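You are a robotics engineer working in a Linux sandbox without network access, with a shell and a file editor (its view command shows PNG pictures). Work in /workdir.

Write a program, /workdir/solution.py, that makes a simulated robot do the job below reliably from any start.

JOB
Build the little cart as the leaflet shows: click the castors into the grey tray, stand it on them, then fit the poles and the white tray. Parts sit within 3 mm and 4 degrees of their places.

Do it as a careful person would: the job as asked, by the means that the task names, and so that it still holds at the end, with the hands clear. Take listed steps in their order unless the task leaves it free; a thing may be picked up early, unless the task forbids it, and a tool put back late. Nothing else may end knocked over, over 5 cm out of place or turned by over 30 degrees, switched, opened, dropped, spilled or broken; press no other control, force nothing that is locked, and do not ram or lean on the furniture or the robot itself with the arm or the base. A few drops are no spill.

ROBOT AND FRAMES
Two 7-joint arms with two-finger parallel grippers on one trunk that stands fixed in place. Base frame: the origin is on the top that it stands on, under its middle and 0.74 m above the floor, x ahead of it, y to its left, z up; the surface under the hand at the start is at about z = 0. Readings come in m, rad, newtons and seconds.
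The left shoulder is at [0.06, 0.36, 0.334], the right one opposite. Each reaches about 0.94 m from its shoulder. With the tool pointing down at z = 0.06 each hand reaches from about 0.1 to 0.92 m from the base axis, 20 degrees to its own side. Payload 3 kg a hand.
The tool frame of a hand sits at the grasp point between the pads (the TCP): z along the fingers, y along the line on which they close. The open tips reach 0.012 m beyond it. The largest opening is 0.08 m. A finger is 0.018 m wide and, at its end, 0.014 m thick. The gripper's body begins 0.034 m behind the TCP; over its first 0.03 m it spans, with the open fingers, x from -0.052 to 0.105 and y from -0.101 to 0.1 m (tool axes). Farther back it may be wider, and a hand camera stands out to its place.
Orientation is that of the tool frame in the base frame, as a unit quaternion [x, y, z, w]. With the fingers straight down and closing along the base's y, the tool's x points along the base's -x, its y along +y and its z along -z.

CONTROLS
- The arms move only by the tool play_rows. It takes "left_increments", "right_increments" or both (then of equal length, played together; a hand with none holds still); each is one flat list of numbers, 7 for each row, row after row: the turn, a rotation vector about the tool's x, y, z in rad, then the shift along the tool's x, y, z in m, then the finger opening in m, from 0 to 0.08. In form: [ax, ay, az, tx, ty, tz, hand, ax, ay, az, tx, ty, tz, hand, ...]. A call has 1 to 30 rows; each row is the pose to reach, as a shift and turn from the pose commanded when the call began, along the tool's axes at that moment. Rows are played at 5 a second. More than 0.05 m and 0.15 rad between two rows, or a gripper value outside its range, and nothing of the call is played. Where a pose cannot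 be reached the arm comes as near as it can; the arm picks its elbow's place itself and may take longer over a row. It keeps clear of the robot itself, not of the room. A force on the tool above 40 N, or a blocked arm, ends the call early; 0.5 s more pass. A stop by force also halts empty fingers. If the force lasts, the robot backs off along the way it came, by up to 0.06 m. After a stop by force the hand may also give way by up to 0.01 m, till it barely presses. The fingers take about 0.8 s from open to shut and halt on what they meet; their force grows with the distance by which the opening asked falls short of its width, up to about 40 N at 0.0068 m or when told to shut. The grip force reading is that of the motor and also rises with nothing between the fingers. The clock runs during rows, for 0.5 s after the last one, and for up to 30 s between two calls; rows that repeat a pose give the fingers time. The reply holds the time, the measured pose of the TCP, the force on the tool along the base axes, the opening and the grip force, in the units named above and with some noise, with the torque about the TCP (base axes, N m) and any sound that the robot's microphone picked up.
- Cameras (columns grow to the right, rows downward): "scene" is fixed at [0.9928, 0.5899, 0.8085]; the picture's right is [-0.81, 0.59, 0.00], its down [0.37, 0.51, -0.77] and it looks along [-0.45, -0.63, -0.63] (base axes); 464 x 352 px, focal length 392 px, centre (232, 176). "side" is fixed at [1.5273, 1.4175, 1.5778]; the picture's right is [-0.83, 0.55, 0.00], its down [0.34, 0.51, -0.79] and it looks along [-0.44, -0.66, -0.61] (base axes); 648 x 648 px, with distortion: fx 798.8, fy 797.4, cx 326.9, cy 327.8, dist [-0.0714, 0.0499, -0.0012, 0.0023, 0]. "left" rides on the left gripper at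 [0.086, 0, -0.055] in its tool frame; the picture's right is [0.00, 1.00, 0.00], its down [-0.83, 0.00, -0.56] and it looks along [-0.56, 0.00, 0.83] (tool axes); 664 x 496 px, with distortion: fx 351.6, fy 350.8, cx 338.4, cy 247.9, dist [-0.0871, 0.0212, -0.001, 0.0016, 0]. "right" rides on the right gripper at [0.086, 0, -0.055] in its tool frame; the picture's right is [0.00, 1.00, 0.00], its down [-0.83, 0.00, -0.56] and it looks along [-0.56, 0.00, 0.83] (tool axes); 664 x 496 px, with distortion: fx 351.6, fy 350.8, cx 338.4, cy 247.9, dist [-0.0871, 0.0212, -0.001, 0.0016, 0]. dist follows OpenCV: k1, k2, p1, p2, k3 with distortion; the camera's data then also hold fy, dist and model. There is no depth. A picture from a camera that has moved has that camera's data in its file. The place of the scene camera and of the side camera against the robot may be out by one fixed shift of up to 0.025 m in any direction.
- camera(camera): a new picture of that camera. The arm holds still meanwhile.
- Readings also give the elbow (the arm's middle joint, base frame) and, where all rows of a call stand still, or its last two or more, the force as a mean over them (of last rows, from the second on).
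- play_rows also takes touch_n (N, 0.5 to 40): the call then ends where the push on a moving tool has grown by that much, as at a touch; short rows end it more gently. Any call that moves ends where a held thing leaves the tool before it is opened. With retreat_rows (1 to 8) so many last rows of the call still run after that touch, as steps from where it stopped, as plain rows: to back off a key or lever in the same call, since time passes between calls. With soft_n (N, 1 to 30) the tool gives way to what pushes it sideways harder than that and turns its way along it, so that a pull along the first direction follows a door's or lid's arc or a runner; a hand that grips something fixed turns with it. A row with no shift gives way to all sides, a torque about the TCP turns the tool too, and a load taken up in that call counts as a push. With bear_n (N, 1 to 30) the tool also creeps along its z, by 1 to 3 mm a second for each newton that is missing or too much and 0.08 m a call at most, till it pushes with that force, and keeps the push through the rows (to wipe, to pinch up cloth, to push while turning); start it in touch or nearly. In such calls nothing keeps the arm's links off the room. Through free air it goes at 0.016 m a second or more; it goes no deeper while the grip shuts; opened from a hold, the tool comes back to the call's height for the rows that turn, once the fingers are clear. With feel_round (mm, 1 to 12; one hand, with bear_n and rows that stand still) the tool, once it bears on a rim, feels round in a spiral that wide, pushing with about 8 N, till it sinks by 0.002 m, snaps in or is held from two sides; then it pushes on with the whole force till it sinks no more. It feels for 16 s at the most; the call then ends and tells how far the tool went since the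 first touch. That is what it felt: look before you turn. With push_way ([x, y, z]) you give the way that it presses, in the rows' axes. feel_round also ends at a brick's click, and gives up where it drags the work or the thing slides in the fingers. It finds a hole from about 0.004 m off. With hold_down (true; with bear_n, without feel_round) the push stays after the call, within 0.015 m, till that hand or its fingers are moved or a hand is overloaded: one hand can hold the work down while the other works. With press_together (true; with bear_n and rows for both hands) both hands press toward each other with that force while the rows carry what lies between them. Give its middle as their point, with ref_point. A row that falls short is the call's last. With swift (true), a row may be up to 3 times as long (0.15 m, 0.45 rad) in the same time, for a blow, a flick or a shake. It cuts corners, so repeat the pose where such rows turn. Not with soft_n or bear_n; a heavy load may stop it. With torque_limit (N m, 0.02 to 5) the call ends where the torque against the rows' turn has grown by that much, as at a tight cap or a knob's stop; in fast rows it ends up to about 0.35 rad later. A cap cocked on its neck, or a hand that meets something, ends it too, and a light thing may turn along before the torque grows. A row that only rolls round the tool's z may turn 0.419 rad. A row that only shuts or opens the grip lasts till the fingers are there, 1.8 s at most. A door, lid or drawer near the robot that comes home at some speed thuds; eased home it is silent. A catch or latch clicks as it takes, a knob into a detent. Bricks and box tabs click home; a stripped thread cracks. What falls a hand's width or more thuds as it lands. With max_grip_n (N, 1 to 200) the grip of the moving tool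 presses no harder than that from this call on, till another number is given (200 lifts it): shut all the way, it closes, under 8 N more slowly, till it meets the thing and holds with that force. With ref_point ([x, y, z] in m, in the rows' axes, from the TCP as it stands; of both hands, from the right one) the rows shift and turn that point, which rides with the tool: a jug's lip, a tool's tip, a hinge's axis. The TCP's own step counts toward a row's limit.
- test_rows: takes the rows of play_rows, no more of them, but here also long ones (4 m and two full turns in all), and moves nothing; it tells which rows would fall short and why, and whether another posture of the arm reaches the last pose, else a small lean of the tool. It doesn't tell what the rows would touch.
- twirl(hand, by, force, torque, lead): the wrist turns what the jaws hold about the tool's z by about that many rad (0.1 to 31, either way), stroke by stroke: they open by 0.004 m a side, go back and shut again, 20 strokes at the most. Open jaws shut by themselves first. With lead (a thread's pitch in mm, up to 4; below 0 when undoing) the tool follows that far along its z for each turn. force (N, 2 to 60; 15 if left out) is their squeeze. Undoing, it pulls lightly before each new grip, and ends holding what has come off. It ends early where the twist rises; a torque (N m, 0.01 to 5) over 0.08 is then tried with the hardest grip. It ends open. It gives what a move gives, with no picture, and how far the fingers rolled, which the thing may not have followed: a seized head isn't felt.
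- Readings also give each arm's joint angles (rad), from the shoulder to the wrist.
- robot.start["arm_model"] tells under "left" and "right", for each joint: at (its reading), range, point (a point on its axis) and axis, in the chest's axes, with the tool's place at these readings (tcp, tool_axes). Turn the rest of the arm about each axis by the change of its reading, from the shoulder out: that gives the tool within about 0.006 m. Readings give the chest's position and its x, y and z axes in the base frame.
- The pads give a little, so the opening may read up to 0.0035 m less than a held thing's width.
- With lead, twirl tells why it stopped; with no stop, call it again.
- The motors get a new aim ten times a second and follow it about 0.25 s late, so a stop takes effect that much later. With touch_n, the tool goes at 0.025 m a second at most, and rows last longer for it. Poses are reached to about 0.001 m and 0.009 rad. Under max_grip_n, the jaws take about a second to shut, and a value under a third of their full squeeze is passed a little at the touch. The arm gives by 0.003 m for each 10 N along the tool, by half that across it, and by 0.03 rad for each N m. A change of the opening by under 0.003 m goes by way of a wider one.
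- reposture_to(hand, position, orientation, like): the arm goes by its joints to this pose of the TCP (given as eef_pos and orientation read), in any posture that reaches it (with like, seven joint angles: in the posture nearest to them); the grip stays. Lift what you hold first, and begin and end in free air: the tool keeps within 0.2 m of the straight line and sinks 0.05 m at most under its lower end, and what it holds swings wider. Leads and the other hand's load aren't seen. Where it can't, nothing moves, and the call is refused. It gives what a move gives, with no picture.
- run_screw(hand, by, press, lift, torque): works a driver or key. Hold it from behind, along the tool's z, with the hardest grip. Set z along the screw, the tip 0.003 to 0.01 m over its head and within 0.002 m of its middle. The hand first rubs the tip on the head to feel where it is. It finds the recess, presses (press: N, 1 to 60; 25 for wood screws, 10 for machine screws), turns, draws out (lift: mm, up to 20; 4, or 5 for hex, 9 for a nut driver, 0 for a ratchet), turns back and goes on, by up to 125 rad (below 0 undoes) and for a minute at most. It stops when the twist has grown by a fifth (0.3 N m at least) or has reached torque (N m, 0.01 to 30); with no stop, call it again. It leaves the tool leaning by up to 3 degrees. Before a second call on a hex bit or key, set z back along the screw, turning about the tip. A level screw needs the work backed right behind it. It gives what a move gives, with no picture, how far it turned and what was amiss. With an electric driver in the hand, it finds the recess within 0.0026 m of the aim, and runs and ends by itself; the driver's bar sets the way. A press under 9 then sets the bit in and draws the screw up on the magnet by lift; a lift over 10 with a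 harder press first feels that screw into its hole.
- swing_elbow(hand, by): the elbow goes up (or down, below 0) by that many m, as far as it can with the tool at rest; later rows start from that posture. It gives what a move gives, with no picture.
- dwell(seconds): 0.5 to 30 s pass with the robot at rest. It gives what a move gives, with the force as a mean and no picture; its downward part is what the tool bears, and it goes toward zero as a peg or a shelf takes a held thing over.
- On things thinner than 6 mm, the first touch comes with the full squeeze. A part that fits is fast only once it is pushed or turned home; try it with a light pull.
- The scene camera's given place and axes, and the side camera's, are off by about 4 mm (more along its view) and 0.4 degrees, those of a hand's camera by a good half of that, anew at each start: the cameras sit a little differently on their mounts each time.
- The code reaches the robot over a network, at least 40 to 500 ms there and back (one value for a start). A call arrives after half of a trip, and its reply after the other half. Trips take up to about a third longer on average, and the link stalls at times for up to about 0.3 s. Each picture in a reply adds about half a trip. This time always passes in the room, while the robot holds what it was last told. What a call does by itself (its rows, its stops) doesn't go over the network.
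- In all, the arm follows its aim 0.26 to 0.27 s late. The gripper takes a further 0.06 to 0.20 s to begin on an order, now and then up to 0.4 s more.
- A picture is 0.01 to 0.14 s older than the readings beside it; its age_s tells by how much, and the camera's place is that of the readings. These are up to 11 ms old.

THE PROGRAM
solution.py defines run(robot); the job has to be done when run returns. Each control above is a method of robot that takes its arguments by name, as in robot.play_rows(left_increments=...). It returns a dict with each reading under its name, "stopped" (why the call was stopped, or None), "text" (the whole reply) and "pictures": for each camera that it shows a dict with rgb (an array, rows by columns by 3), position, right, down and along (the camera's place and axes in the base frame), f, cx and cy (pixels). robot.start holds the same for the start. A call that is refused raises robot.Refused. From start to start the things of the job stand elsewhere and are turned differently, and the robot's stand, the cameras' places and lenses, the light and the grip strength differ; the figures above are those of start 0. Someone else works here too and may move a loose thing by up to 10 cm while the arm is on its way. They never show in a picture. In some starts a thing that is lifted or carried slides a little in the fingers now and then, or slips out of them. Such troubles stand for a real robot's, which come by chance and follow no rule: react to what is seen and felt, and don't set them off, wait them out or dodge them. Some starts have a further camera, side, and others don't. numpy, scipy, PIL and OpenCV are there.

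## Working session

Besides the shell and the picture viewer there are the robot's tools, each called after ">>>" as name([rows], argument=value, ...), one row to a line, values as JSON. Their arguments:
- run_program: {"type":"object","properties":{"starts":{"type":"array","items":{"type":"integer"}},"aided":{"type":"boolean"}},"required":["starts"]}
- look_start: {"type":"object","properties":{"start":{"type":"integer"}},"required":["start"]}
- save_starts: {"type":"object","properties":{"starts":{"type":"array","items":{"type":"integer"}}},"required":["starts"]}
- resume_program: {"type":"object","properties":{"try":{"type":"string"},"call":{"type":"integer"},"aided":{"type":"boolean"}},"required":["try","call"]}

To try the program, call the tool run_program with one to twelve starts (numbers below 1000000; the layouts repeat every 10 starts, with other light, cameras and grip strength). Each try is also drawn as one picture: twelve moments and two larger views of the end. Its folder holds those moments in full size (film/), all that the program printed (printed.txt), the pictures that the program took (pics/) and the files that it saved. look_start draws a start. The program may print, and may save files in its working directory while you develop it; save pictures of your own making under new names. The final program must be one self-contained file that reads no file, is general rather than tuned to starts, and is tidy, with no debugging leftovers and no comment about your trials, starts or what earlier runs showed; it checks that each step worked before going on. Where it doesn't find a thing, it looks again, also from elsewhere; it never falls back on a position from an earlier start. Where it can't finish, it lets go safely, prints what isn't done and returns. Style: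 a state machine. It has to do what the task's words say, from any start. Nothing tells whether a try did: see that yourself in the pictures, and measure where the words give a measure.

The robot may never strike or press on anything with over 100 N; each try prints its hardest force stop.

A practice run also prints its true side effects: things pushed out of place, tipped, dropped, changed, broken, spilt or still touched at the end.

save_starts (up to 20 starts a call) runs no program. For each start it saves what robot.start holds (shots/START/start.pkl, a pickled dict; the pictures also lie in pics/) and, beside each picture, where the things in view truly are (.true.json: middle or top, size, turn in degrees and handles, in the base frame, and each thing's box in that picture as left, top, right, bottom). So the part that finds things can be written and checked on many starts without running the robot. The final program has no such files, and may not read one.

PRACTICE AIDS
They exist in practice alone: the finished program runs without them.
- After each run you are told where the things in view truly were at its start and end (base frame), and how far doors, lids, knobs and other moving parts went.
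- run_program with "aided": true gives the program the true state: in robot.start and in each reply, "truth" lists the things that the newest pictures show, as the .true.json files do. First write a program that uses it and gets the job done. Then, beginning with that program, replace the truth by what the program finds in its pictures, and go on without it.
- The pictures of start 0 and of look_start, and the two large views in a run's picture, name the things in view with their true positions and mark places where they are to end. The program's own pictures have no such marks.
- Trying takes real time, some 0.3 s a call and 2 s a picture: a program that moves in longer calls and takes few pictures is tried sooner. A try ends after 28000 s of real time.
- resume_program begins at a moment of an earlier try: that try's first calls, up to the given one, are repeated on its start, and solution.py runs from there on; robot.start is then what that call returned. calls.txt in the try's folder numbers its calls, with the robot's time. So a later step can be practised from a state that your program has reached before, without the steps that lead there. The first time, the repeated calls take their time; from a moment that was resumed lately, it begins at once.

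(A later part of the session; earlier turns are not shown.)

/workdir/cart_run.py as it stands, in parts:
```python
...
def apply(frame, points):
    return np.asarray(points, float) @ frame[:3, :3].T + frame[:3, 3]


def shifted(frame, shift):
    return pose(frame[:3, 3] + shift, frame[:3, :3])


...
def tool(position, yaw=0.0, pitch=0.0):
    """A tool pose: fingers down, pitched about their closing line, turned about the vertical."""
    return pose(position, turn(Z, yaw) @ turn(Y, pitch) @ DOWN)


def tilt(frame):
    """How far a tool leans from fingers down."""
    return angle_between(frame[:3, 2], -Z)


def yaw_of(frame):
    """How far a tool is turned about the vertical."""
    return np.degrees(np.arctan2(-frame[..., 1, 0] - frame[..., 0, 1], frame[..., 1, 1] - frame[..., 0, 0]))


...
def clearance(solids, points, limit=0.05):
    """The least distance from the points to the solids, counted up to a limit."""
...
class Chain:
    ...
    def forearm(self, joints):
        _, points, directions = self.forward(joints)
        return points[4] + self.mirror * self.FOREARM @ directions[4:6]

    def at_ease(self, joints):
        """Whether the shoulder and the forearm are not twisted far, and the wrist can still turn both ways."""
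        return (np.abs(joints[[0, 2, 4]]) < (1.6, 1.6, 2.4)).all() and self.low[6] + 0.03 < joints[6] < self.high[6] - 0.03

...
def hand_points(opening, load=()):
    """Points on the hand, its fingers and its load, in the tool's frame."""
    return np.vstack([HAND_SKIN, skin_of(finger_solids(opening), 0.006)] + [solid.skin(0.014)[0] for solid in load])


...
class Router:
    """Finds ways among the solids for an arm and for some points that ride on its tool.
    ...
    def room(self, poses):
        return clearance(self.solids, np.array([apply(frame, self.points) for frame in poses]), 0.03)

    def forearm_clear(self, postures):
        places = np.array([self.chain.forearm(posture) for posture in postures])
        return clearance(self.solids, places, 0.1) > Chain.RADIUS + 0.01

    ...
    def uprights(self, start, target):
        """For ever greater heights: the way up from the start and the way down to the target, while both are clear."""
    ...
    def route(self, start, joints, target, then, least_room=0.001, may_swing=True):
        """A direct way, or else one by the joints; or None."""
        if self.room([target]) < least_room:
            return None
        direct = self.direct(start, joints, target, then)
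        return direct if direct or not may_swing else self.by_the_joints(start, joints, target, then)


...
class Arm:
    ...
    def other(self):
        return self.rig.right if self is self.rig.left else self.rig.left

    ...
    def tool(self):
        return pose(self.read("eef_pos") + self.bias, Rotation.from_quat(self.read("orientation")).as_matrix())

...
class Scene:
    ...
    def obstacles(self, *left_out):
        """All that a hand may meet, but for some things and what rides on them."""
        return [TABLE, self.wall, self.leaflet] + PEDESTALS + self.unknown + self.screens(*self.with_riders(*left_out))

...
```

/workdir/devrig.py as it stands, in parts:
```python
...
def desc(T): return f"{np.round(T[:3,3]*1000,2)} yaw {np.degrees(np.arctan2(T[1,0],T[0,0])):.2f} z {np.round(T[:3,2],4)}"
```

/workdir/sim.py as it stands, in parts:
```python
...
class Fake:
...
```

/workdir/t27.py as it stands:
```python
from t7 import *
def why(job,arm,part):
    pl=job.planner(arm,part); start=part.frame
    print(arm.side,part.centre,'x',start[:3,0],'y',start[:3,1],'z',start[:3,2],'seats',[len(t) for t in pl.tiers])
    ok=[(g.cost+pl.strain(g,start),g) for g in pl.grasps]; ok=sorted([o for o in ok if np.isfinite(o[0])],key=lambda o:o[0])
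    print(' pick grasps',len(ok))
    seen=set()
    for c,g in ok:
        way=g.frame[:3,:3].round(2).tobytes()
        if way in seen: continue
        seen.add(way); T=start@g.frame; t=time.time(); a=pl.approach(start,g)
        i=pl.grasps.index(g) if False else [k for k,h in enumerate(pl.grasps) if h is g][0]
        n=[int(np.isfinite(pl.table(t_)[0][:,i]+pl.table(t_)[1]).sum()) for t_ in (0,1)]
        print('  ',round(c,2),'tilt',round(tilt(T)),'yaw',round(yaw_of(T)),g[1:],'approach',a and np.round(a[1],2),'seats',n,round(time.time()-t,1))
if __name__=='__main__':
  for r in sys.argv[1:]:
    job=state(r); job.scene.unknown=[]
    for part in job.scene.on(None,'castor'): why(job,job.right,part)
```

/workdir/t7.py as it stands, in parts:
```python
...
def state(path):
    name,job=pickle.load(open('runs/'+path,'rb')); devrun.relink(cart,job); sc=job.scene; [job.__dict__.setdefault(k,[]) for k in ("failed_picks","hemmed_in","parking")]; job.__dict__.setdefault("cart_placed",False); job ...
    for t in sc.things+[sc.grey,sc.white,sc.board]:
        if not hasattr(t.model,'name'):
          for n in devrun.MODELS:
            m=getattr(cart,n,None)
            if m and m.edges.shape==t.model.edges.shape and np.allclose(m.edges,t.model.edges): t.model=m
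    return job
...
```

```bash
cd /workdir && head -280 src/h_job.py
```

```text
# --------------------------------------------------------------------------------- job

CASTOR_ON_TREAD = [pose(0.0225 * Z, turn(Y, angle)) for angle in (85, -135)]
CASTOR_ON_FACE = [pose(0.02 * Z, turn(X, angle)) for angle in (90, -90)]
POLE_AT_REST = pose(POLE_RADIUS * Z, turn(Y, -90))
EMPTY = 0.001
CART_PLACE = np.array([0.48, -0.07])
HANDOVER_PLACES = [(0.52, y, z) for y in (-0.04, 0.05, 0.22) for z in (0.14, 0.18, 0.24, 0.32)]
SURVEY_PLACES = [(0.52, 0.0, 0), (0.44, 0.08, 0), (0.60, -0.05, 0), (0.50, 0.05, 30)]


class Job:
    """The state machine.  Each state does one step and returns the next state."""

    MOST_STEPS = 400
    MOST_SETBACKS = 8

    def __init__(self, robot):
        self.rig, self.scene = Rig(robot), Scene()
        self.left, self.right = self.rig.left, self.rig.right
        self.calibrated = self.cart_placed = self.built = False
        self.overview = []
        self.part = self.grasp = self.seat = None
        self.failed_picks, self.hemmed_in, self.parking = [], [], []
        self.misses = self.snags = self.setbacks = self.parts_fitted = 0

    def run(self):
        state = self.survey
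        for _ in range(self.MOST_STEPS):
            try:
                state = state()
            except Trouble as trouble:
                self.setbacks += 1
                print(f"{state.__name__}: {trouble}")
                state = self.recover if self.setbacks <= self.MOST_SETBACKS else None
            if state is None:
                break
        self.finish()

    # ---- moving and looking

    def rest(self, arm):
        """Take an arm to its own side of the table; tells whether there was a way."""
        target = tool([0.45, 0.47 * arm.sign - 0.04, 0.38], -45 * arm.sign)
        return gap_between(arm.aim, target)[0] < 0.02 or arm.try_travel(target, self.scene.obstacles())

    def use(self, arm):
        """Get the other arm out of the way of this one."""
        if not (self.rest(arm.other) or self.rest(arm) and self.rest(arm.other)):
            raise Trouble(f"the {arm.other.side} arm has no clear way to its side")
        return arm

    def arms_for(self, point):
        """Both arms, the handier one first."""
        return (self.left, self.right) if point[1] > 0.1 else (self.right, self.left)

    def look_from(self, arm, position, yaw, pitch):
        """A picture from this place of the camera, in a list that is empty if there is no way there."""
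        there = arm.try_travel(camera_pose(position, yaw, pitch), self.scene.obstacles(), least_room=0.02)
        return [arm.look()] if there else []

    def look_toward(self, arm, point, screens, choices, earlier=()):
        """The same for the first choice of distance, yaw and pitch that gives a new and open view of a point."""
        probes = point + 0.02 * np.array([Z, Z + X, Z - X, Z + Y, Z - Y])
        for distance, yaw, pitch in choices:
            looks = tool((0, 0, 0), yaw, pitch)[:3, :3] @ turn(Y, 8) @ CAMERA_LOOKS
            eye = point - distance * looks
            if hidden(screens, eye, probes).any() or any(angle_between(looks, point - p.eye) < 20 for p in earlier):
                continue
            for picture in self.look_from(arm, eye, yaw, pitch):
                return [picture]
        return []

    def look_at(self, arm, point, distance, count=1):
        """Pictures of what is at a point, from different directions above it; fewer if there are no more open views."""
        screens, pictures = [solid for solid in self.scene.screens() if solid.distance(point) > 0.015], []
        for _ in range(count):
            choices = itertools.product(distance + np.array([0, 0.06, 0.13, 0.2]),
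                                        yaw_of(arm.aim) + np.array([0, 60, -60, 120, -120, 180]), (22, 0, 45))
            pictures += self.look_toward(arm, point, screens, choices, pictures)
        return pictures

    def look_round(self, arm, point, distance):
        """Pictures of a point from above and from four sides."""
        return [picture for yaw in (-60, 30, 120, 210) for picture in self.look_toward(
            arm, point, [], itertools.product((distance, distance + 0.07), (yaw, yaw - 25, yaw + 25), (0, 12)))]

    def side_views(self, arm, point):
        """Pictures of a point from the arm's own side of the table and past the other hand, from low down and higher up."""
        yaws, screens = -arm.sign * np.array([90, 65, 115, 40]), arm.other.placed(HAND_SOLIDS)
        return [picture for pitch in (-35, -10)
                for picture in self.look_toward(arm, point, screens, itertools.product((0.38, 0.31, 0.46), yaws, [pitch]))]

    # ---- taking stock

    def survey(self):
        """Look at the whole table; after each further setback from other places.  A hand with a part keeps still."""
        x, aside, yaw = SURVEY_PLACES[max(self.setbacks - 1, 0) % len(SURVEY_PLACES)]
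        busy = self.part.holder if self.part else None
        pictures = []
        for arm, places in ((self.left, (0.05, 0.32)), (self.right, (-0.53, -0.25))):
            if arm is busy:
                continue
            if not busy and (arm is self.right or self.scene.things):
                self.use(arm)
            own = [picture for y in places for picture in self.look_from(arm, (x, y + aside, 0.48), yaw, 32)]
            if arm.lens.table is None and own:
                arm.lens.learn_colours(own)
            pictures += own
        if busy:
            pictures += self.side_views(busy.other, self.scene.grey.centre * (1, 1, 0))
        if not pictures:
            raise Trouble("neither camera gets over the table")
        self.overview = pictures
        self.scene.update(pictures)
        return self.decide if self.calibrated else self.calibrate_cameras

    def calibrate_cameras(self):
        grey = self.scene.grey
        for arm in (self.right, self.left):
            self.use(arm)
            pictures = []
            for offset, yaw, pitch in (((0, 0, 0.34), 0, 25), ((-0.11, 0, 0.28), 0, 0), ((0, 0.07, 0.35), 90, 15),
                                       ((0.1, 0, 0.28), 160, 0), ((0, 0, 0.34), 160, 25)):
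                position = grey.centre + np.array(offset) * (1, arm.sign, 1)
                pictures += self.look_from(arm, position, -arm.sign * yaw, pitch)
            if len(pictures) < 3:
                raise Trouble(f"the {arm.side} camera gets too few views of the grey tray")
            before = arm.lens.correction
            frame, share = calibrate(arm.lens, pictures, grey.model, grey.frame)
            print("calibrated", share)  # dev
            if share < 0.75:
                arm.lens.correction = before
                raise Trouble("the views of the grey tray disagree")
            grey.put(frame, None)
        self.calibrated = True
        self.scene.update(self.overview)
        return self.decide

    def decide(self):
        """Go on with the part in hand, or with the first step of the leaflet that is not done."""
        scene, grey = self.scene, self.scene.grey
        if len(scene.on(grey)) > self.parts_fitted:
            self.parts_fitted, self.setbacks = len(scene.on(grey)), 0
        if self.part:
            return self.hand_over if self.part in scene.trays and self.grasp.rough and not self.parking else self.place
        if len(scene.on(grey, "castor")) < 4:
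            return self.fetch_castor
        self.cart_placed |= scene.cart_stands and np.linalg.norm(grey.centre[:2] - CART_PLACE) < 0.08
        if not (scene.cart_stands and self.cart_placed):
            return self.fetch_grey_tray
        if not scene.poles_fitted:
            return self.fetch_pole if scene.count("pole") >= 4 else self.seek_pole
        return self.inspect if scene.white.carrier is grey else self.fetch_white_tray

    # ---- where a part may go

    def planner(self, arm, part):
        """A planner with the part's seats in the cart, and with those from which it can be taken anew."""
        scene, grey, board = self.scene, self.scene.grey, self.scene.board
        if self.parking:
            tiers = [self.parking]
        elif part.kind == "castor":
            rests = CASTOR_ON_FACE if abs(part.frame[2, 1]) > 0.7 else CASTOR_ON_TREAD
            tiers = [[Seat(grey, frame, 0.012, 10.0, 4 * (grey.frame @ frame)[:2, 3].sum())
                      for frame in scene.free_seats(grey, CART_CASTOR_SEATS)],
                     [Seat(board, frame @ pose(SHOULDER, turn(Z, yaw)) @ pose(-SHOULDER), 0.011, 5.0)
                      for frame in scene.free_seats(board, BOARD_CASTOR_SEATS) for yaw in range(0, 360, 30)],
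                     self.table_seats(part, [frame for rest in rests for frame in spun(rest, 45)], part.centre)]
        elif part.kind == "pole":
            tiers = [self.pole_seats(grey, CART_POLE_SEATS, SOCKET_DEPTH), self.pole_seats(board, BOARD_POLE_SEATS, 0.03),
                     self.table_seats(part, spun(POLE_AT_REST, 45), part.centre)]
        elif part is grey:
            tiers = [self.table_seats(part, spun(pose(CART_HEIGHT * Z, turn(Z, 90)), 180), CART_PLACE), self.air_seats(arm)]
        else:
            tiers = [[Seat(grey, frame, WHITE_SOCKET_DEPTH, 5.0) for frame in spun(pose(TOP_ABOVE_CART * Z), 180)],
                     self.air_seats(arm)]
        return Planner(scene, arm, part, tiers, self.failed_picks)

    def pole_seats(self, carrier, frames, depth):
        return [Seat(carrier, turned @ pose(rotation=turn(X, end)), depth, 6.0, 2 * (carrier.frame @ frame)[0, 3])
                for frame in self.scene.free_seats(carrier, frames) for turned in spun(frame, 30) for end in (0, 180)]

    def table_seats(self, part, stances, near):
        step, depth = (5, 0.02) if part in self.scene.trays else (15, 0.0)
        return [Seat(None, frame, depth, cost=cost) for frame, cost in self.scene.table_seats(part, stances, near, step)]

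    @staticmethod
    def air_seats(giver):
        """Where a hand may hold a tray with its open side toward the other hand: low, and best on its long side."""
        return [Seat(None, pose(place, turn(X, 90 * giver.sign) @ turn(Z, roll)), cost=25 * place[2] + 8 * place[1] + roll % 180 / 90)
                for place in HANDOVER_PLACES for roll in range(0, 360, 90)]

    # ---- fetching

    def fetch_castor(self):
        """Those on the board go first, which makes room for the loose ones."""
        scene = self.scene
        for stray in sorted(scene.on(None, "stray"), key=lambda thing: -thing.centre[0]):
            if scene.count("castor") < 4 and not scene.on(scene.board, "castor"):
                self.identify(stray)
        return self.fetch(scene.on(scene.board, "castor") + scene.on(None, "castor"), "castor")

    def identify(self, stray):
        arm = self.use(self.arms_for(stray.centre)[0])
        pictures = self.look_at(arm, stray.centre, 0.22, 2)
        frame, share = locate_castor(stray.centre, pictures, self.scene.screens(stray)) if pictures else (stray.frame, 0)
        print("stray", stray.centre, frame[:3, 3], frame[:3, 2], share)  # dev
        if share > SURE:
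            stray.kind, stray.model = "castor", CASTOR
            stray.put(frame, None)
        else:
            stray.kind = "unknown"

    def fetch_grey_tray(self):
        return self.fetch([self.scene.grey], "grey tray")

    def seek_pole(self):
        """Look for a lost pole round whatever is not explained, then in the grey tray, then at the board."""
        scene = self.scene
        places = [thing.centre for thing in scene.things if thing.kind in ("stray", "unknown")]
        scene.unknown = [anything_below(0.25)]
        for place in places[:2] + [scene.grey.centre, scene.board.centre, scene.white.centre]:
            arm = self.use(self.arms_for(place)[0])
            pictures = self.look_round(arm, place * (1, 1, 0) + 0.06 * Z, 0.42)
            guess = scene.guess_pole(pictures)
            if guess is not None and scene.enter_pole(guess, pictures + self.look_at(arm, guess[:3, 3], 0.28, 2)):
                scene.unknown = []
                return self.decide
        raise Trouble("a pole is not found")

    def fetch_pole(self):
        return self.fetch(self.scene.on(None, "pole") + self.scene.on(self.scene.board, "pole"), "pole")

    def fetch_white_tray(self):
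        return self.fetch([self.scene.white], "white tray")

    def fetch(self, parts, name):
        """Take one of the parts.  If the hands have no room at them, even after a second look, make some."""
        if not parts:
            raise Trouble(f"no further {name} is found")
        self.parking = []
        if self.pick_up(parts):
            self.hemmed_in = []
            return self.decide
        first_time, self.hemmed_in, self.failed_picks = not self.hemmed_in, parts, []
        if first_time or parts[0] in self.scene.trays:
            raise Trouble(f"there is no way to take a {name}")
        return self.make_room

    def make_room(self):
        """Take a tray that is in the way, to put it down a little aside."""
        parts, self.hemmed_in = self.hemmed_in, []
        for rank, part in itertools.product((0, 1), parts):
            for tray, seats in clearings(self.scene, self.use(self.arms_for(part.centre)[rank]), part):
                self.parking = seats
                if self.pick_up([tray]):
                    return self.decide
        raise Trouble(f"there is no way to make room at a {parts[0].kind}")

    def pick_up(self, parts):
        """Go for the first of the parts for which there is a plan, and lift it.  Tells whether there was a plan."""
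        for rank, part in itertools.product((0, 1), parts):
            belly_up = part in self.scene.trays and part.frame[2, 2] < 0
            arm = self.use(((self.left, self.right) if belly_up else self.arms_for(part.centre))[rank])
            planner = self.planner(arm, part)
            plan = planner.choose(part.frame)
            if plan:
                print("plan", arm.side, part.kind, part.centre, "tilts", round(tilt(part.frame @ plan.grasp.frame)), round(tilt(seat_frame(plan.seat) @ plan.grasp.frame)), plan.grasp[1:], seat_frame(plan.seat)[:3, 3])  # dev
                self.seat, self.misses, self.snags = plan.seat, 0, 0
                self.failed_picks.append(part.frame @ plan.grasp.frame)
                shifts = planner.way_out(part.frame, plan.grasp)
                if self.take(arm, part, plan.grasp):
                    self.failed_picks = []
                    for way in shifts:
                        arm.shift(way, 0.008)
                    self.check_grip()
                elif len(self.failed_picks) % 3 == 0:
                    raise Trouble(f"the way to the {part.kind} is not clear")
                return True
```

```bash
cd /workdir && tail -n +281 src/h_job.py; cat devrun.py
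```

```text
        return False

    def take(self, arm, part, grasp):
        """Come up to a part, making sure on the way that it is still there, and close on it.

        Tells whether the way to it was still clear after these closer looks.
        """
        scene, pictures = self.scene, []
        arm.opening = grasp.opening
        for distance in (0.14, LIFT):
            target = part.frame @ grasp.frame
            if arm.try_travel(withdrawn(target, distance), scene.obstacles(), [target] * (distance == LIFT), 0.1 * distance):
                pictures.append(arm.look())
                self.check_place(part, pictures)
        target = part.frame @ grasp.frame
        if not arm.try_travel(withdrawn(target, LIFT), scene.obstacles(), [target]):
            return False
        blocked = arm.feel(target, 4) and gap_between(arm.tool, target)[0] > 0.004
        frame = part.frame
        if blocked or not max(0.7 * grasp.width - 0.002, EMPTY) < arm.grip(0.0) < grasp.width + 0.005:
            arm.grip(grasp.opening)
            arm.move(withdrawn(arm.aim, LIFT), 0.01)
            raise Trouble(f"the fingers did not {'get round' if blocked else 'close on'} the {part.kind}")
        part.put(frame, arm)
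        part.local[1, 3] = inverse(grasp.frame)[1, 3]
        self.part, self.grasp = part, grasp._replace(width=arm.width)
        self.note_hold()
        return True

    def check_place(self, part, pictures):
        """See that a part is where it is thought to be: on the table, or in the other hand with its shaded side showing."""
        if part.holder:
            self.check_hold(pictures, 0.35)
        elif pictures[-1].inside(pictures[-1].project(part.centre), 30):
            sigmas = FLAT if part in self.scene.trays else NEAR
            if not self.scene.confirm(part, pictures[-1:], sigmas):
                raise Trouble(f"the {part.kind} is not where it was")
            self.scene.confirm(part, pictures, sigmas)

    def note_hold(self):
        arm = self.part.holder
        arm.load = [solid.moved(inverse(arm.tool)) for solid in self.scene.whole(self.part)]
        self.grasp = self.grasp._replace(frame=inverse(self.part.local))

    def holds(self):
        return self.part.holder.width > max(0.6 * self.grasp.width, EMPTY)

    def check_grip(self):
        if not self.holds():
            raise Trouble(f"the {self.part.kind} has slipped out of the fingers")

    def check_hold(self, pictures, least_share=0.58):
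        """See how the part lies in the fingers now: it may have slid out a little, or else sideways, or turned."""
        self.check_grip()
        part, hand = self.part, self.part.holder.tool
        pictures, screens = [picture.of_the_load() for picture in pictures], self.scene.screens() + self.scene.riding(part)
        outward = [pose(z * Z) for z in (0, 0.007, 0.014, 0.021)]
        otherwise = [slide @ change for slide in outward for change in
                     [pose(x * X) for x in (-0.016, -0.008, 0.008, 0.016)]
                     + [pose(rotation=turn(axis, angle)) for axis in (Y, Z) for angle in (-18, 18)]]
        fits = []
        for changes, enough in ((outward[:1], 0.8), (outward[1:], 0.74), (otherwise, least_share)):
            fits += [fit(part.model, hand @ change @ part.local, pictures, IN_HAND, 0.004, screens, hand) for change in changes]
            best = max(fits, key=lambda found: found[1] - np.dot(gap_between(found[0], part.frame), (1.5, 1 / 300)))[0]
            frame, share = fit(part.model, best, pictures, IN_HAND, 0.002, screens, hand)
            print("    hold", len(fits), round(share, 2), np.round((inverse(hand) @ frame - part.local)[:3, 3] * 1000, 1), round(gap_between(frame, part.frame)[1], 1))  # dev
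            if share > enough:
                part.put(frame, part.holder)
                self.note_hold()
                return
        raise Trouble(f"it does not show how the {part.kind} lies in the fingers")

    # ---- placing

    def choose_seat(self):
        """The seat that was planned for the part in hand, or another if that one no longer does."""
        arm, planner = self.part.holder, self.planner(self.part.holder, self.part)
        if not (np.isfinite(planner.strain(self.grasp, seat_frame(self.seat)))
                and planner.carry(arm.aim, arm.joints, self.grasp, self.seat)):
            plan = planner.choose(held=self.grasp)
            if plan is None:
                raise Trouble(f"there is no way to put the {self.part.kind} anywhere")
            self.seat = plan.seat
            print("new seat", seat_frame(self.seat)[:3, 3])  # dev
        return self.seat

    def hand_over(self):
        """Turn a tray on edge by its rib, and take it from its open side with the other hand."""
        tray, giver = self.part, self.use(self.part.holder)
        giver.travel(hover(self.choose_seat(), self.grasp), self.scene.obstacles())
        self.check_grip()
        plan = self.planner(giver, tray).successor().choose(tray.frame, tiers=1)
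        if not (plan and self.take(giver.other, tray, plan.grasp)):
            raise Trouble(f"the {giver.other.side} hand has no way to the {tray.kind}")
        self.seat, giver.load = plan.seat, []
        giver.grip(0.04)
        giver.move(giver.aim @ pose(-0.08 * Z), 0.02)
        return self.decide

    def place(self):
        """Bring the part in hand over its seat, look, and lower it until it is home.

        The other hand's camera is called in for a tray, for a hand that leans far, and after a miss.
        """
        scene, part, arm = self.scene, self.part, self.use(self.part.holder)
        self.check_grip()
        seat = self.choose_seat()
        goal = seat_frame(seat) @ self.grasp.frame
        arm.travel(hover(seat, self.grasp), scene.obstacles(), [goal])
        self.check_grip()
        if seat.carrier is None:
            self.cart_placed |= part is scene.grey and not self.parking
            return self.lay_down
        pictures = [] if part is scene.white else [arm.look()]
        if part is scene.white or self.misses or tilt(arm.aim) > 40:
            pictures += self.side_views(arm.other, seat_frame(seat)[:3, 3] - 0.04 * Z)
        self.misses += 1
        self.check_hold(pictures)
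        if not scene.confirm(seat.carrier, pictures):
            raise Trouble(f"the {seat.carrier.kind} is not where it was")
        distance, angle = gap_between(goal, seat_frame(seat) @ self.grasp.frame)
        if distance < 0.012 and angle < 8 and self.insert(seat):
            return self.decide
        if self.misses % 3 == 0:
            self.snags += 1
            raise Trouble(f"the {part.kind} does not go home")
        return self.place

    def insert(self, seat):
        """Lower the part into its seat, feeling round if it lands on a rim.  Lets go and tells so if it is home."""
        part, arm = self.part, self.part.holder
        goal = seat_frame(seat) @ self.grasp.frame
        arm.move(hover(seat, self.grasp), 0.01)
        arm.feel(shifted(goal, (seat.depth + 0.005) * Z), 3)
        print("  miss", np.round((arm.tool - goal)[:3, 3] * 1000, 1))  # dev
        arm.heard_click = False
        arm.feel(shifted(goal, -0.003 * Z), seat.force, 0.002)
        print("  high", round((arm.tool - goal)[2, 3] * 1000, 1), arm.heard_click, arm.read("wrist_force"))  # dev
        if part is not self.scene.white and not arm.heard_click and 0.004 < (arm.tool - goal)[2, 3] < seat.depth + 0.004:
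            arm.feel_round(seat.force)
            print("  felt", np.round((arm.tool - goal)[:3, 3] * 1000, 1), arm.heard_click, self.rig.reading["text"][:300])  # dev
        self.check_grip()
        must_click = part.kind == "castor" and seat.carrier is self.scene.grey
        home = arm.heard_click if must_click else (arm.tool - goal)[2, 3] < 0.004
        if home:
            self.let_go(seat_frame(seat), seat.carrier)
        else:
            arm.move(hover(seat, self.grasp), 0.008)
        return home

    def lay_down(self):
        """Lower the part in hand until something bears it, let go, and look how it lies."""
        part, arm = self.part, self.part.holder
        height = min(solid.bounds[0, 2] for solid in self.scene.whole(part))
        arm.feel(shifted(arm.aim, -(height + 0.012) * Z), 6 if part in self.scene.trays else 3, 0.003)
        print("  laid", part.centre, part.frame[:3, 2])  # dev
        on_seat = gap_between(part.frame, seat_frame(self.seat))[0] < 0.03
        self.let_go(seat_frame(self.seat) if on_seat else part.frame, None)
        return self.survey

    def let_go(self, frame, carrier):
        """Open the hand that has the part, which is then at this pose, and draw it back."""
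        arm = self.part.holder
        self.part.put(frame, carrier)
        self.part, arm.load = None, []
        arm.grip(self.grasp.opening)
        arm.move(withdrawn(arm.aim, LIFT), 0.02)

    # ---- ending

    def inspect(self):
        """See that the white tray is down on all four poles."""
        scene, white = self.scene, self.scene.white
        pictures = self.side_views(self.use(self.arms_for(white.centre)[0]), white.centre - 0.04 * Z)
        if not (scene.confirm(scene.grey, pictures) and scene.confirm(white, pictures, TILTED)):
            raise Trouble("the cart is not where it was")
        print("  gaps", self.gaps() * 1000, white.local[:3, 3])  # dev
        self.built = self.gaps().max() < 0.0025
        return None if self.built else self.press_white_tray

    def gaps(self):
        """How far the white tray stands above its place at each corner."""
        return apply(self.scene.white.local, POSTS)[:, 2] - TOP_ABOVE_CART

    def press_white_tray(self):
        """Press on the corner that stands highest.  If that has not helped, the tray is fitted anew."""
        scene, white = self.scene, self.scene.white
        self.misses += 1
        if self.misses % 4 == 0:
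            white.put(white.frame, None)
            return self.decide
        corner = apply(white.frame, POSTS)[self.gaps().argmax()]
        arm = self.use(self.arms_for(corner)[0])
        arm.grip(0.0)
        arm.travel(tool(corner + 0.03 * Z, yaw_of(arm.aim)), scene.obstacles())
        arm.feel(shifted(arm.aim, -0.045 * Z), 15)
        arm.shift(0.04 * Z)
        return self.inspect

    def recover(self):
        """Give up a part that is no longer in the fingers, put down one that keeps giving trouble, and take stock anew."""
        scene, part = self.scene, self.part
        if part and part.holder.width < EMPTY:
            part.holder.load, part.holder.opening, self.part = [], self.grasp.opening, None
            part.put(part.frame, None)
            scene.things.remove(part)
        only_castors_loose = scene.count("pole") == 4 and all(tray in scene.things for tray in scene.trays)
        scene.unknown = [] if self.part else [anything_below(0.09 if only_castors_loose else 0.25)]
        scene.disturbed = self.calibrated
        self.snags += 1
        return self.set_down if self.part and (self.snags > 1 or not self.holds()) else self.survey

    def set_down(self):
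        """Put the part in hand where it can be taken anew: a pole in the board, or else in a clear place on the table."""
        scene, part, arm = self.scene, self.part, self.part.holder
        self.rest(arm.other)
        stances = [frame @ part.local for frame in spun(tool((0, 0, 0), yaw_of(arm.aim)), 45)]
        skin = apply(inverse(part.frame), skin_of(scene.whole(part), 0.01))
        seats = self.table_seats(part, [pose(-(skin @ s[2, :3]).min() * Z, s[:3, :3]) for s in stances], part.centre)
        if part.kind == "pole":
            seats = self.pole_seats(scene.board, BOARD_POLE_SEATS, 0.03) + seats
        planner, tried = self.planner(arm, part), []
        for seat in seats:
            place = seat_frame(seat)
            if tuple(place[:3, 3].round(2)) in tried or np.isinf(planner.strain(self.grasp, place)):
                continue
            if arm.try_travel(hover(seat, self.grasp), scene.obstacles(), [place @ self.grasp.frame]):
                self.seat = seat
                if seat.carrier is None:
                    break
                if self.insert(seat):
                    return self.survey
                tried.append(tuple(place[:3, 3].round(2)))
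        return self.lay_down

    def finish(self):
        """Leave the hands empty and clear of the work, and tell how far the job has got."""
        scene = self.scene
        scene.unknown = []
        for step in (self.set_down, self.lay_down, lambda: self.let_go(self.part.frame, None)):
            if self.part:
                self.attempt(step)
        self.attempt(lambda: self.rest(self.use(self.right)))
        undone = [(len(scene.on(scene.grey, "castor")) < 4, "clicking in the castors"),
                  (not scene.cart_stands, "standing the grey tray on its castors"),
                  (not scene.poles_fitted, "fitting the poles"),
                  (True, "fitting the white tray")]
        print("The cart is built." if self.built else "Not done: " + ", ".join(step for open_, step in undone if open_) + ".")

    @staticmethod
    def attempt(step):
        try:
            step()
        except Trouble as trouble:
            print(f"finish: {trouble}")


def run(robot):
    Job(robot).run()
"""dev entry: runs cart.Job under the Spy, tracing states and fits into trace.txt"""
import sys; sys.path.insert(0,'/workdir')
from devrig import *
import os, importlib.util, shutil, traceback, re
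def load_cart():
    shutil.copy('/workdir/cart_run.py','cart_used.py')
    spec=importlib.util.spec_from_file_location('cart','cart_used.py'); m=importlib.util.module_from_spec(spec); sys.modules['cart']=m; spec.loader.exec_module(m); return m
STATES='set_down lay_down survey calibrate_cameras fetch_castor fetch_grey_tray fetch_pole fetch_white_tray hand_over place inspect press_white_tray recover finish seek_pole make_room'.split()
MODELS='GREY_TRAY WHITE_TRAY BOARD CASTOR POLE STRAY ANY_POLE'.split()
class Until(Exception): pass
def relink(cart,job):
    sc=job.scene; sc.grey.model,sc.white.model=cart.GREY_TRAY,cart.WHITE_TRAY
    for t in sc.things+[sc.grey,sc.white,sc.board]:
        for n in MODELS:
            m=getattr(cart,n,None)
            if m and getattr(t.model,'name',None)==n: t.model=m
def instrument(cart,spy,job):
    t0=time.time(); cart.Job.MOST_SETBACKS=int(open('/workdir/setbacks').read())
    for n in MODELS:
        if hasattr(cart,n): getattr(cart,n).name=n
    def wrap(name):
        f=getattr(cart.Job,name)
        def g(self):
            if name==spy.until: raise Until()
            spy.tag=name; print(f'== {name} call {spy.calls} pic {spy.n} t {spy.rd["t"]:.0f} real {time.time()-t0:.0f} cpu {time.process_time():.0f}',flush=True)
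            rig=job.rig; r=rig.robot; rd=rig.reading; rig.robot=None; rig.reading={k:v for k,v in rd.items() if k!='pictures'}
            ov=job.overview; job.overview=ov if name=='calibrate_cameras' else []; pickle.dump((name,job),open(f"state{spy.calls}.pkl","wb")); job.overview=ov; rig.robot=r; rig.reading=rd
            return f(self)
        g.__name__=name; setattr(cart.Job,name,g)
    for n in STATES:
        if hasattr(cart.Job,n): wrap(n)
    cf=cart.Scene.confirm; fit=cart.fit; last=[]
    def fit2(*a,**k):
        r=fit(*a,**k); last.append(round(r[1],2)); return r
    cart.fit=fit2
    def confirm(self,thing,pictures,*a,**k):
        last.clear(); b=thing.frame; r=cf(self,thing,pictures,*a,**k); d,ang=cart.gap_between(b,thing.frame)
        if spy.tag not in('survey','calibrate_cameras') or thing.kind not in('pole','castor'): print(f'    fit {thing.kind} pic{spy.n-1} {last} moved {d*1000:.1f} {ang:.1f} -> {desc(thing.frame)}')
        return r
    cart.Scene.confirm=confirm
    up=cart.Scene.update
    def update(self,pictures):
        up(self,pictures); print('    things',' '.join(f"{t.kind[:3]}@{getattr(t.carrier,'kind',getattr(t.carrier,'side','-'))[:2]}"+(f'{np.round(t.centre*1000)}' if t.carrier is None else '') for t in self.things))
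    cart.Scene.update=update
    import json; drops=json.load(open('/workdir/drops')); rng=np.random.default_rng(int(abs(spy.start['right_eef_pos'][0]*1e4+spy.start['right_wrist_force'][0]*10))+drops.get('seed',0)); arun=cart.Arm.run; dropped=[]
    drops=drops.get(os.path.basename(os.getcwd()).split('start')[-1],drops.get('all',{})); spy.until=drops.get('until')
    def run2(self,poses,**o):
        kind=job.part and job.part.kind
        if self.load and len(poses)>12 and spy.tag in('place','hand_over') and drops.get(kind) and job.part.holder is self and (share:=drops[kind].pop(0)):
            k=min(int(len(poses)*share),len(poses)); n=max(0,k-20); poses=poses+[poses[-1]]*4
            if n: arun(self,poses[:n],**o)
            w=self.width; call=job.rig.call
            def call2(control,**a):
                for key in a:
                    if 'increments' in key: r=np.array(a[key]).reshape(-1,7); r[k-n:,6]=min(0.08,w+0.016); a[key]=r.ravel().tolist()
                return call(control,**a)
            job.rig.call=call2; self.play(poses[n:k+4]); del job.rig.call
            self.grip(min(0.08,w+0.016))
            if 'tray' in kind: self.move(self.aim@cart.pose(-0.03*cart.Z))
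            self.grip(0.0); print('  DROPPED',kind,self.tool[:3,3],self.width)
            raise cart.Trouble('dropped on purpose')
        return arun(self,poses,**o)
    cart.Arm.run=run2
    ins=cart.Job.insert
    def insert(self,seat):
        off=drops.get('offset')
        if off and (d:=off.pop(0)):
            a=rng.uniform(0,6.28); print('  OFFSET',d,a); self.grasp=self.grasp._replace(frame=cart.inverse(cart.seat_frame(seat))@cart.shifted(cart.seat_frame(seat)@self.grasp.frame,np.array([np.cos(a),np.sin(a),0])*d/1000))
        return ins(self,seat)
    cart.Job.insert=insert
def traced(spy,f):
    out=sys.stdout; sys.stdout=open('trace.txt','w',buffering=1)
    try: f()
    except Until: print('finish: stopped on purpose')
    except Exception: traceback.print_exc(file=sys.stdout); print('CRASH')
    sys.stdout.close(); sys.stdout=out
    lines=open('trace.txt').read().split('\n')
    bad=[l[:90] for l in lines if re.match(r'^[a-z_]+: |The cart|Not done|CRASH|\w+Error',l)]
    print('; '.join(bad[:7]+bad[7:][-2:]), '| t',spy.rd['t'],'calls',spy.calls)
def run(robot):
    cart=load_cart(); spy=Spy(robot,False); job=cart.Job(spy); instrument(cart,spy,job); traced(spy,job.run)
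def resume(robot,path,hook=None):
    cart=load_cart(); spy=Spy(robot,False); name,job=pickle.load(open(path,'rb')); job.rig.robot=spy; job.rig.call('dwell',seconds=0.5)
    spy.calls=int(re.findall(r'state(\d+)',path)[0])+1
    relink(cart,job); instrument(cart,spy,job)
    def go():
        n=(hook(cart,job) if hook else None) or name
        job.run(getattr(job,n))
    traced(spy,go)
```

```bash
cd /workdir && cat t7.py t49.py sim.py off.py ed.py st.sh; tail -60 runs/034_start2/trace.txt | cut -c1-220
```

```text
from off import *
import sys, devrun
sys.modules['cart']=cart
def state(path):
    name,job=pickle.load(open('runs/'+path,'rb')); devrun.relink(cart,job); sc=job.scene; [job.__dict__.setdefault(k,[]) for k in ("failed_picks","hemmed_in","parking")]; job.__dict__.setdefault("cart_placed",False); job.__dict__.setdefault("parts_fitted",0); sc.__dict__.setdefault("disturbed",False)
    for t in sc.things+[sc.grey,sc.white,sc.board]:
        if not hasattr(t.model,'name'):
          for n in devrun.MODELS:
            m=getattr(cart,n,None)
            if m and m.edges.shape==t.model.edges.shape and np.allclose(m.edges,t.model.edges): t.model=m
    return job
def show(job,arm,part):
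    t=time.time(); pl=job.planner(arm,part); t1=time.time(); plan=pl.choose(part.frame)
    print(arm.side,part.kind,part.centre,part.frame[:3,2],'time',round(t1-t,1),round(time.time()-t1,1),[len(x) for x in pl.tiers],len(pl.grasps))
    if plan:
        a,b=part.frame@plan.grasp.frame,seat_frame(plan.seat)@plan.grasp.frame
        print('   tilts',round(tilt(a)),round(tilt(b)),'yaws',round(yaw_of(a)),round(yaw_of(b)),plan.grasp[1:4],'seat',getattr(plan.seat.carrier,'kind',None),seat_frame(plan.seat)[:3,3],seat_frame(plan.seat)[:3,2])
    return plan
def pictures(run,call):
    """the job at a state, and all the pictures of the run with its lenses"""
    job=state(f'{run}/state{call}.pkl')
    pics,_=load(run,{'left':job.left.lens,'right':job.right.lens})
    return job,pics
def at(run,k,cal=None):
    """job at the last state before picture k, and that picture"""
    import re
    tr=open(f'runs/{run}/trace.txt').read()
    call=[int(a) for a,b in re.findall(r'== \w+ call (\d+) pic (\d+)',tr) if int(b)<=k][-1]
    job=state(f'{run}/state{call}.pkl'); L=cal or {'left':job.left.lens,'right':job.right.lens}
    pics,_=load(run,L); p=pics[k]; arm=getattr(job,p.hand); p.load=[s.moved(p.tool) for s in arm.load]
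    return job,p
from t27 import *
from sim import Fake
import re
def ident(run,call,k=0):
    job=state(f'{run}/state{call}.pkl'); job.scene.unknown=[]; job.fake=Fake(job)
    tr=open(f'runs/{run}/trace.txt').read()
    tr=tr[tr.index(f'call {call} pic'):]
    return job,tr
if __name__=='__main__':
  for run,call in (('032_start12',124),('032_start24',120)):
    job,tr=ident(run,call)
    print(run,[(t.kind,t.centre.round(3)) for t in job.scene.things]); print('leaflet',job.scene.leaflet.frame,job.scene.leaflet.half)
    for part in job.scene.on(None,'castor'):
        for arm in (job.right,job.left): why(job,arm,part)
"""kinematic stand-in for the robot, for planning tests"""
from t7 import *
import re
class Fake:
    class Refused(Exception): pass
    def __init__(s,job):
        s.job=job; s.log=[]; rig=job.rig; rig.robot=s
        for a in (rig.left,rig.right):
            T=a.tool; a.bias=np.zeros(3); s.set(a,T,a.joints,a.width); a.aim=T
    def set(s,a,T,q,w):
        rd=dict(s.job.rig.reading); h=a.side
        rd.update({h+'_eef_pos':T[:3,3].tolist(),h+'_orientation':Rotation.from_matrix(T[:3,:3]).as_quat().tolist(),h+'_joint angles':list(q),h+'_grip_width':w,'stopped':None,'text':''}); s.job.rig.reading=rd; return rd
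    def play_rows(s,**k):
        h='left' if 'left_increments' in k else 'right'; a=getattr(s.job,h); rows=np.reshape(k[h+'_increments'],(-1,7))
        P=[a.aim@twist(np.r_[r[3:6],r[:3]]) for r in rows]
        for p,q in zip([a.aim]+P,P):
            d,an=gap_between(p,q); assert d<0.05 and an<8.6,(d,an)
        Q=a.chain.follow(P,a.joints)
        if Q is None: print('   FELL SHORT'); Q=[a.joints]*len(P)
        s.log+=[(h,'row',p,q) for p,q in zip(P,Q)]
        return s.set(a,P[-1],Q[-1],rows[-1,6] if rows[-1,6]>0 else (s.job.grasp.width if s.job.grasp else 0.01))
    def reposture_to(s,hand,position,orientation,like):
        a=getattr(s.job,hand); T=pose(position,Rotation.from_quat(orientation).as_matrix()); s.log.append((hand,'swing',T,np.array(like)))
        return s.set(a,T,like,a.width)
RUNS={0:'027_start0',1:'031_start31',2:'026_start2',3:'029_start13',4:'027_start4',5:'029_start15',6:'029_start16',7:'028_start7',8:'031_start38',9:'029_start9'}
def layout(k,first='fetch_castor'):
    tr=open(f'runs/{RUNS[k]}/trace.txt').read()
    job=state(f"{RUNS[k]}/state{re.search('== '+first+r' call (\d+)',tr).group(1)}.pkl"); job.fake=Fake(job); job.scene.unknown=[]
    for s in job.scene.on(None,'stray'):
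        for m in re.finditer(r'^stray \[(.*?)\] \[(.*?)\] \[(.*?)\] (.*)',tr,re.M):
            a,c,z=(np.array(m.group(i).split(),float) for i in (1,2,3))
            if np.linalg.norm(a-s.centre)<0.02:
                s.kind,s.model='castor',CASTOR; s.put(pose(c,axes(z,-Z if z[2]>-0.3 else Z)),None); break
    return job
def summary(job,n0,part):
    L=[l for l in job.fake.log[n0:] if l[0]==part.holder.side]; loc=part.local
    pts=apply(inverse(part.frame),skin_of(job.scene.whole(part),0.02))
    low=[apply(l[2]@loc,pts)[:,2].min() for l in L]; c=np.array([(l[2]@loc)[:3,3] for l in L])
    return f"rows {len(L)} swings {sum(l[1]=='swing' for l in L)} bottom mean {np.mean(low):.3f} max {max(low):.3f} maxx {c[:,0].max():.2f} q {np.round(L[-1][3],1)}"
import pickle,time,os
os.system('sh /workdir/build.sh')
from cart import *
import cart, dev
from mont import mont
def load(path,lenses=None):
    if os.path.exists(f'/workdir/runs/{path}/log.pks'):
        log=[]; f=open(f'/workdir/runs/{path}/log.pks','rb')
        try:
            while True: log.append(pickle.load(f))
        except (EOFError,pickle.UnpicklingError): pass
    else: log=pickle.load(open(f'/workdir/runs/{path}/log.pkl','rb'))
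    lenses=lenses or {'left':Lens(),'right':Lens()}
    out=[]
    for l in log:
        h=l['cam']
        if h not in lenses: continue
        T=dev.pose_of(l['rd'],h); T[:3,3]=np.array(l['pic']['position'])-T[:3,:3]@CAMERA_AT
        p=Picture(l['pic'],lenses[h],T,[q.moved(T) for q in finger_solids(l['rd'][h+'_grip_width'])]); p.tag=l['tag']; p.call=l.get('call'); p.hand=h; p.truth=l['truth']; p.rd=l['rd']; p.data=l['pic']; out.append(p)
    return out,lenses
def truths(pics,name):
    out=[]
    for p in pics:
        for t in p.truth or []:
            if name in t['name'] and t['centre'] not in [a['centre'] for a in out]: out.append(t)
    return out
def draw(p,items,scale=2,crop=None,gain=1.0,screens=()):
    """items: (model, frame)"""
    im=np.clip(255*(p.rgb[...,::-1]*gain/255)**0.8,0,255).astype(np.uint8)
    im=cv2.resize(im,None,fx=scale,fy=scale,interpolation=cv2.INTER_CUBIC); allp=[]
    for m,T in items:
        tc=inverse(p.frame)@T; s=Sighting(p,m,tc,0.0,screens); px=s.project(tc); ok=s.agreeing()>0.5
        for q,o in zip(px,ok):
            cv2.circle(im,tuple(int(round(v)) for v in (q+0.5)*scale-0.5),1,(0,255,0) if o else (0,0,255),-1)
        allp.append(px)
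    if crop is not None:
        if np.isscalar(crop):
            a=np.vstack(allp); c=(a.min(0)+a.max(0))/2 if len(a) else p.size/2; crop=(c[0],c[1],crop)
        im=cv2.getRectSubPix(im,(int(2*crop[2]*scale),int(2*crop[2]*scale)),(float(int(crop[0]*scale)),float(int(crop[1]*scale))))
    return im
def desc(T): return f"{np.round(T[:3,3]*1000,2)} yaw {heading(T[:3,0]):.2f} z {np.round(T[:3,2],3)}"

def bgr(p,g=0.75): return np.clip(255*(p.rgb[...,::-1]/255)**g,0,255).astype(np.uint8)
np.set_printoptions(precision=4,suppress=True,linewidth=200)
def sub(path,a,b,count=1):
    path='/workdir/src/'+path; s=open(path).read(); assert a in s,(path,a); open(path,'w').write(s.replace(a,b,count))
def between(path,a,b,new):
    path='/workdir/src/'+path; s=open(path).read(); i=s.index(a); j=s.index(b,i) if b else len(s); open(path,'w').write(s[:i]+new+s[j:])
A,B,C,D,E,F,G,H='a_geometry.py b_models.py c_pictures.py d_search.py e_arms.py f_scene.py g_planning.py h_job.py'.split()
grep -v "^  \[[0-9]*\] \|^    fit \|^    things" /workdir/runs/$1/trace.txt | cut -c1-${2:-150}
== fetch_castor call 67 pic 23 t 207 real 283 cpu 49
plan right castor [ 0.5351 -0.3634  0.0513] tilts 1 0 (0.056, 0.036, 0.3, False) [ 0.539  -0.1867  0.0691]
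    fit castor pic23 [0.87] moved 1.6 0.8 -> [ 534.54 -363.01   52.77] yaw 0.25 z [ 0.0041 -0.0092 -0.9999]
    fit castor pic23 [0.86] moved 0.5 0.1 -> [ 534.72 -362.99   53.27] yaw 0.31 z [ 0.0047 -0.0082 -1.    ]
    fit castor pic24 [0.88] moved 0.9 0.8 -> [ 534.45 -362.99   52.37] yaw 0.46 z [ 0.0192 -0.0094 -0.9998]
    fit castor pic24 [0.87] moved 0.2 0.2 -> [ 534.5  -363.01   52.51] yaw 0.42 z [ 0.0161 -0.0103 -0.9998]
== place call 76 pic 25 t 233 real 314 cpu 51
    hold 1 0.84 [-1.3  0.   0.8] 0.7
    fit grey tray pic25 [0.87] moved 1.6 0.2 -> [481.45 -58.57   1.2 ] yaw 84.38 z [-0.0004 -0.0002 -1.    ]
  miss [ 0.4 -0.7 16.9]
  [81] play_ r 242.7 {'touch_n': 10.0}  [0.5379, -0.1878, 0.0707] F [-1.3, -0.7, 5.9] [-0.05, 0.0, -0.03] g 0.0354 ['heard: snap']
  high -0.5 True [-1.3 -0.7  5.9]
== fetch_castor call 83 pic 26 t 246 real 336 cpu 52
plan right castor [ 0.5356 -0.4429  0.0514] tilts 10 10 (0.056, 0.036, 0.3, False) [0.406  0.0725 0.0697]
    fit castor pic26 [0.91] moved 2.3 1.0 -> [ 535.21 -442.9    53.61] yaw 0.20 z [ 0.0022 -0.0042 -1.    ]
    fit castor pic26 [0.91] moved 0.6 0.1 -> [ 535.45 -442.9    54.13] yaw 0.16 z [ 0.0037 -0.0052 -1.    ]
    fit castor pic27 [0.81] moved 1.6 1.0 -> [ 535.06 -442.93   52.6 ] yaw 0.47 z [ 0.0196 -0.0068 -0.9998]
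    fit castor pic27 [0.81] moved 0.5 0.9 -> [ 535.03 -442.93   53.08] yaw 0.33 z [ 0.0033 -0.0074 -1.    ]
== place call 91 pic 28 t 265 real 361 cpu 54
    hold 1 0.85 [-1.4  0.   0.7] 0.5
    fit grey tray pic28 [0.96] moved 1.2 0.0 -> [482.49 -57.99   1.1 ] yaw 84.36 z [-0.0004 -0.0002 -1.    ]
  miss [ 0.7 -0.2 17.1]
  [96] play_ r 277.8 {'touch_n': 10.0}  [0.4095, 0.0729, 0.0713] F [-0.4, -2.6, 6.6] [-0.06, 0.09, 0.01] g 0.0354 ['heard: snap']
  high -0.6 True [-0.4 -2.6  6.6]
== fetch_castor call 98 pic 29 t 281 real 388 cpu 55
stray [ 0.4408 -0.2625  0.0205] [ 0.4311 -0.2595  0.0207] [ 0.7981 -0.3858  0.4628] 0.5637346507449456
plan right castor [ 0.4311 -0.2595  0.0207] tilts 2 25 (np.float64(0.059), np.float64(0.0445327380973974), 6, True) [ 0.58   -0.55    0.0225]
    fit castor pic31 [0.6, 0.59] moved 0.5 1.0 -> [ 431.35 -259.83   20.56] yaw -24.76 z [ 0.7999 -0.3707  0.472 ]
    fit castor pic31 [0.6, 0.56] moved 0.0 0.2 -> [ 431.35 -259.86   20.55] yaw -24.81 z [ 0.7997 -0.3687  0.4739]
    fit castor pic32 [0.78] moved 1.5 2.1 -> [ 432.54 -260.69   20.39] yaw -25.27 z [ 0.7798 -0.3723  0.5033]
    fit castor pic32 [0.68, 0.67] moved 0.1 0.4 -> [ 432.54 -260.57   20.34] yaw -25.99 z [ 0.7798 -0.3707  0.5044]
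== place call 110 pic 33 t 339 real 499 cpu 88
  DROPPED castor [ 0.5811 -0.55    0.052 ] 0.0
place: dropped on purpose
== recover call 114 pic 33 t 351 real 520 cpu 89
== survey call 114 pic 33 t 351 real 520 cpu 89
survey: the right arm has no clear way to its side
== recover call 114 pic 33 t 351 real 520 cpu 90
== survey call 114 pic 33 t 351 real 520 cpu 90
survey: the right arm has no clear way to its side
== recover call 114 pic 33 t 351 real 521 cpu 91
== survey call 114 pic 33 t 351 real 521 cpu 91
survey: the right arm has no clear way to its side
== recover call 114 pic 33 t 351 real 522 cpu 92
== survey call 114 pic 33 t 351 real 522 cpu 92
survey: the right arm has no clear way to its side
== recover call 114 pic 33 t 351 real 523 cpu 93
== survey call 114 pic 33 t 351 real 523 cpu 93
survey: the right arm has no clear way to its side
== recover call 114 pic 33 t 351 real 524 cpu 93
== survey call 114 pic 33 t 351 real 524 cpu 93
survey: the right arm has no clear way to its side
== recover call 114 pic 33 t 351 real 525 cpu 94
== survey call 114 pic 33 t 351 real 525 cpu 94
survey: the right arm has no clear way to its side
== recover call 114 pic 33 t 351 real 526 cpu 95
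== survey call 114 pic 33 t 351 real 526 cpu 95
survey: the right arm has no clear way to its side
== finish call 114 pic 33 t 351 real 527 cpu 96
Not done: clicking in the castors, standing the grey tray on its castors, fitting the poles, fitting the white tray.
```

```bash
cd /workdir && cat > /tmp/e.py <<'E'
from t49 import *
job=state('034_start2/state114.pkl'); job.fake=Fake(job); sc=job.scene; arm=job.right
print(desc(arm.aim), tilt(arm.aim), yaw_of(arm.aim), arm.joints, arm.opening, arm.width, [s.bounds for s in sc.unknown], sc.wall.bounds)
print(arm.chain.low,arm.chain.high, arm.chain.at_ease(arm.joints))
target = tool([0.45, 0.47 * arm.sign - 0.04, 0.38], -45 * arm.sign)
r=Router(arm.chain,hand_points(arm.opening),sc.obstacles()+arm.other.bulk)
for z in np.arange(0,0.4,0.04):
    f=shifted(arm.aim,z*Z); print(round(z,2), r.room([f]), [ (i,round(clearance([s],apply(f,r.points)),3)) for i,s in enumerate(r.solids) if clearance([s],apply(f,r.points))<0.03])
print(len(list(r.uprights(arm.aim,target))))
print(r.route(arm.aim,arm.joints,target,[]))
print(r.forearm_clear([arm.joints]), arm.chain.forearm(arm.joints))
E
PYTHONPATH=. python /tmp/e.py
```

```text
Traceback (most recent call last):
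  File "/tmp/e.py", line 1, in <module>
    from t49 import *
  File "/workdir/t49.py", line 1, in <module>
    from t27 import *
  File "/workdir/t27.py", line 1, in <module>
    from t7 import *
  File "/workdir/t7.py", line 1, in <module>
    from off import *
  File "/workdir/off.py", line 3, in <module>
    from cart import *
  File "/workdir/cart.py", line 12, in <module>
    import cv2
ModuleNotFoundError: No module named 'cv2'
```

```bash
cd /workdir && echo $PYTHONPATH; cp /tmp/e.py t57.py; python t57.py
```

```text
[ 581.14 -549.97   52.  ] yaw -21.82 z [-0.421 -0.003 -0.907] 24.890521185457875 160.07239162018564 [ 0.396  0.885 -0.791  1.808  0.497  1.154 -3.424] 0.059 0.0 [array([[ 0.  , -0.8 , -1.  ],
       [ 0.8 ,  0.6 ,  0.09]])] [[-1.    -2.     0.   ]
 [ 2.    -0.695  2.   ]]
[-2.8023 -1.6679 -2.8023  0.1647 -2.8023 -0.516  -3.5877] [2.8023 1.6679 2.8023 2.9769 2.8023 3.0641 2.0169] True
0.0 -0.05881153712961301 [(5, np.float64(-0.059)), (6, np.float64(0.027))]
0.04 -0.018811537129613032 [(5, np.float64(-0.019))]
0.08 0.021188462870387004 [(5, np.float64(0.021))]
0.12 0.03 []
0.16 0.03 []
0.2 0.03 []
0.24 0.03 []
0.28 0.03 []
0.32 0.03 []
0.36 0.03 []
10
None
True [[ 0.4196 -0.2988  0.5201]
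 [ 0.4495 -0.3313  0.4794]
 [ 0.4793 -0.3638  0.4387]
 [ 0.5253 -0.372   0.3905]
 [ 0.5712 -0.3803  0.3423]
 [ 0.6116 -0.4033  0.2945]
 [ 0.6466 -0.4345  0.2492]
 [ 0.6226 -0.4708  0.2605]
 [ 0.6012 -0.503   0.2706]]
```

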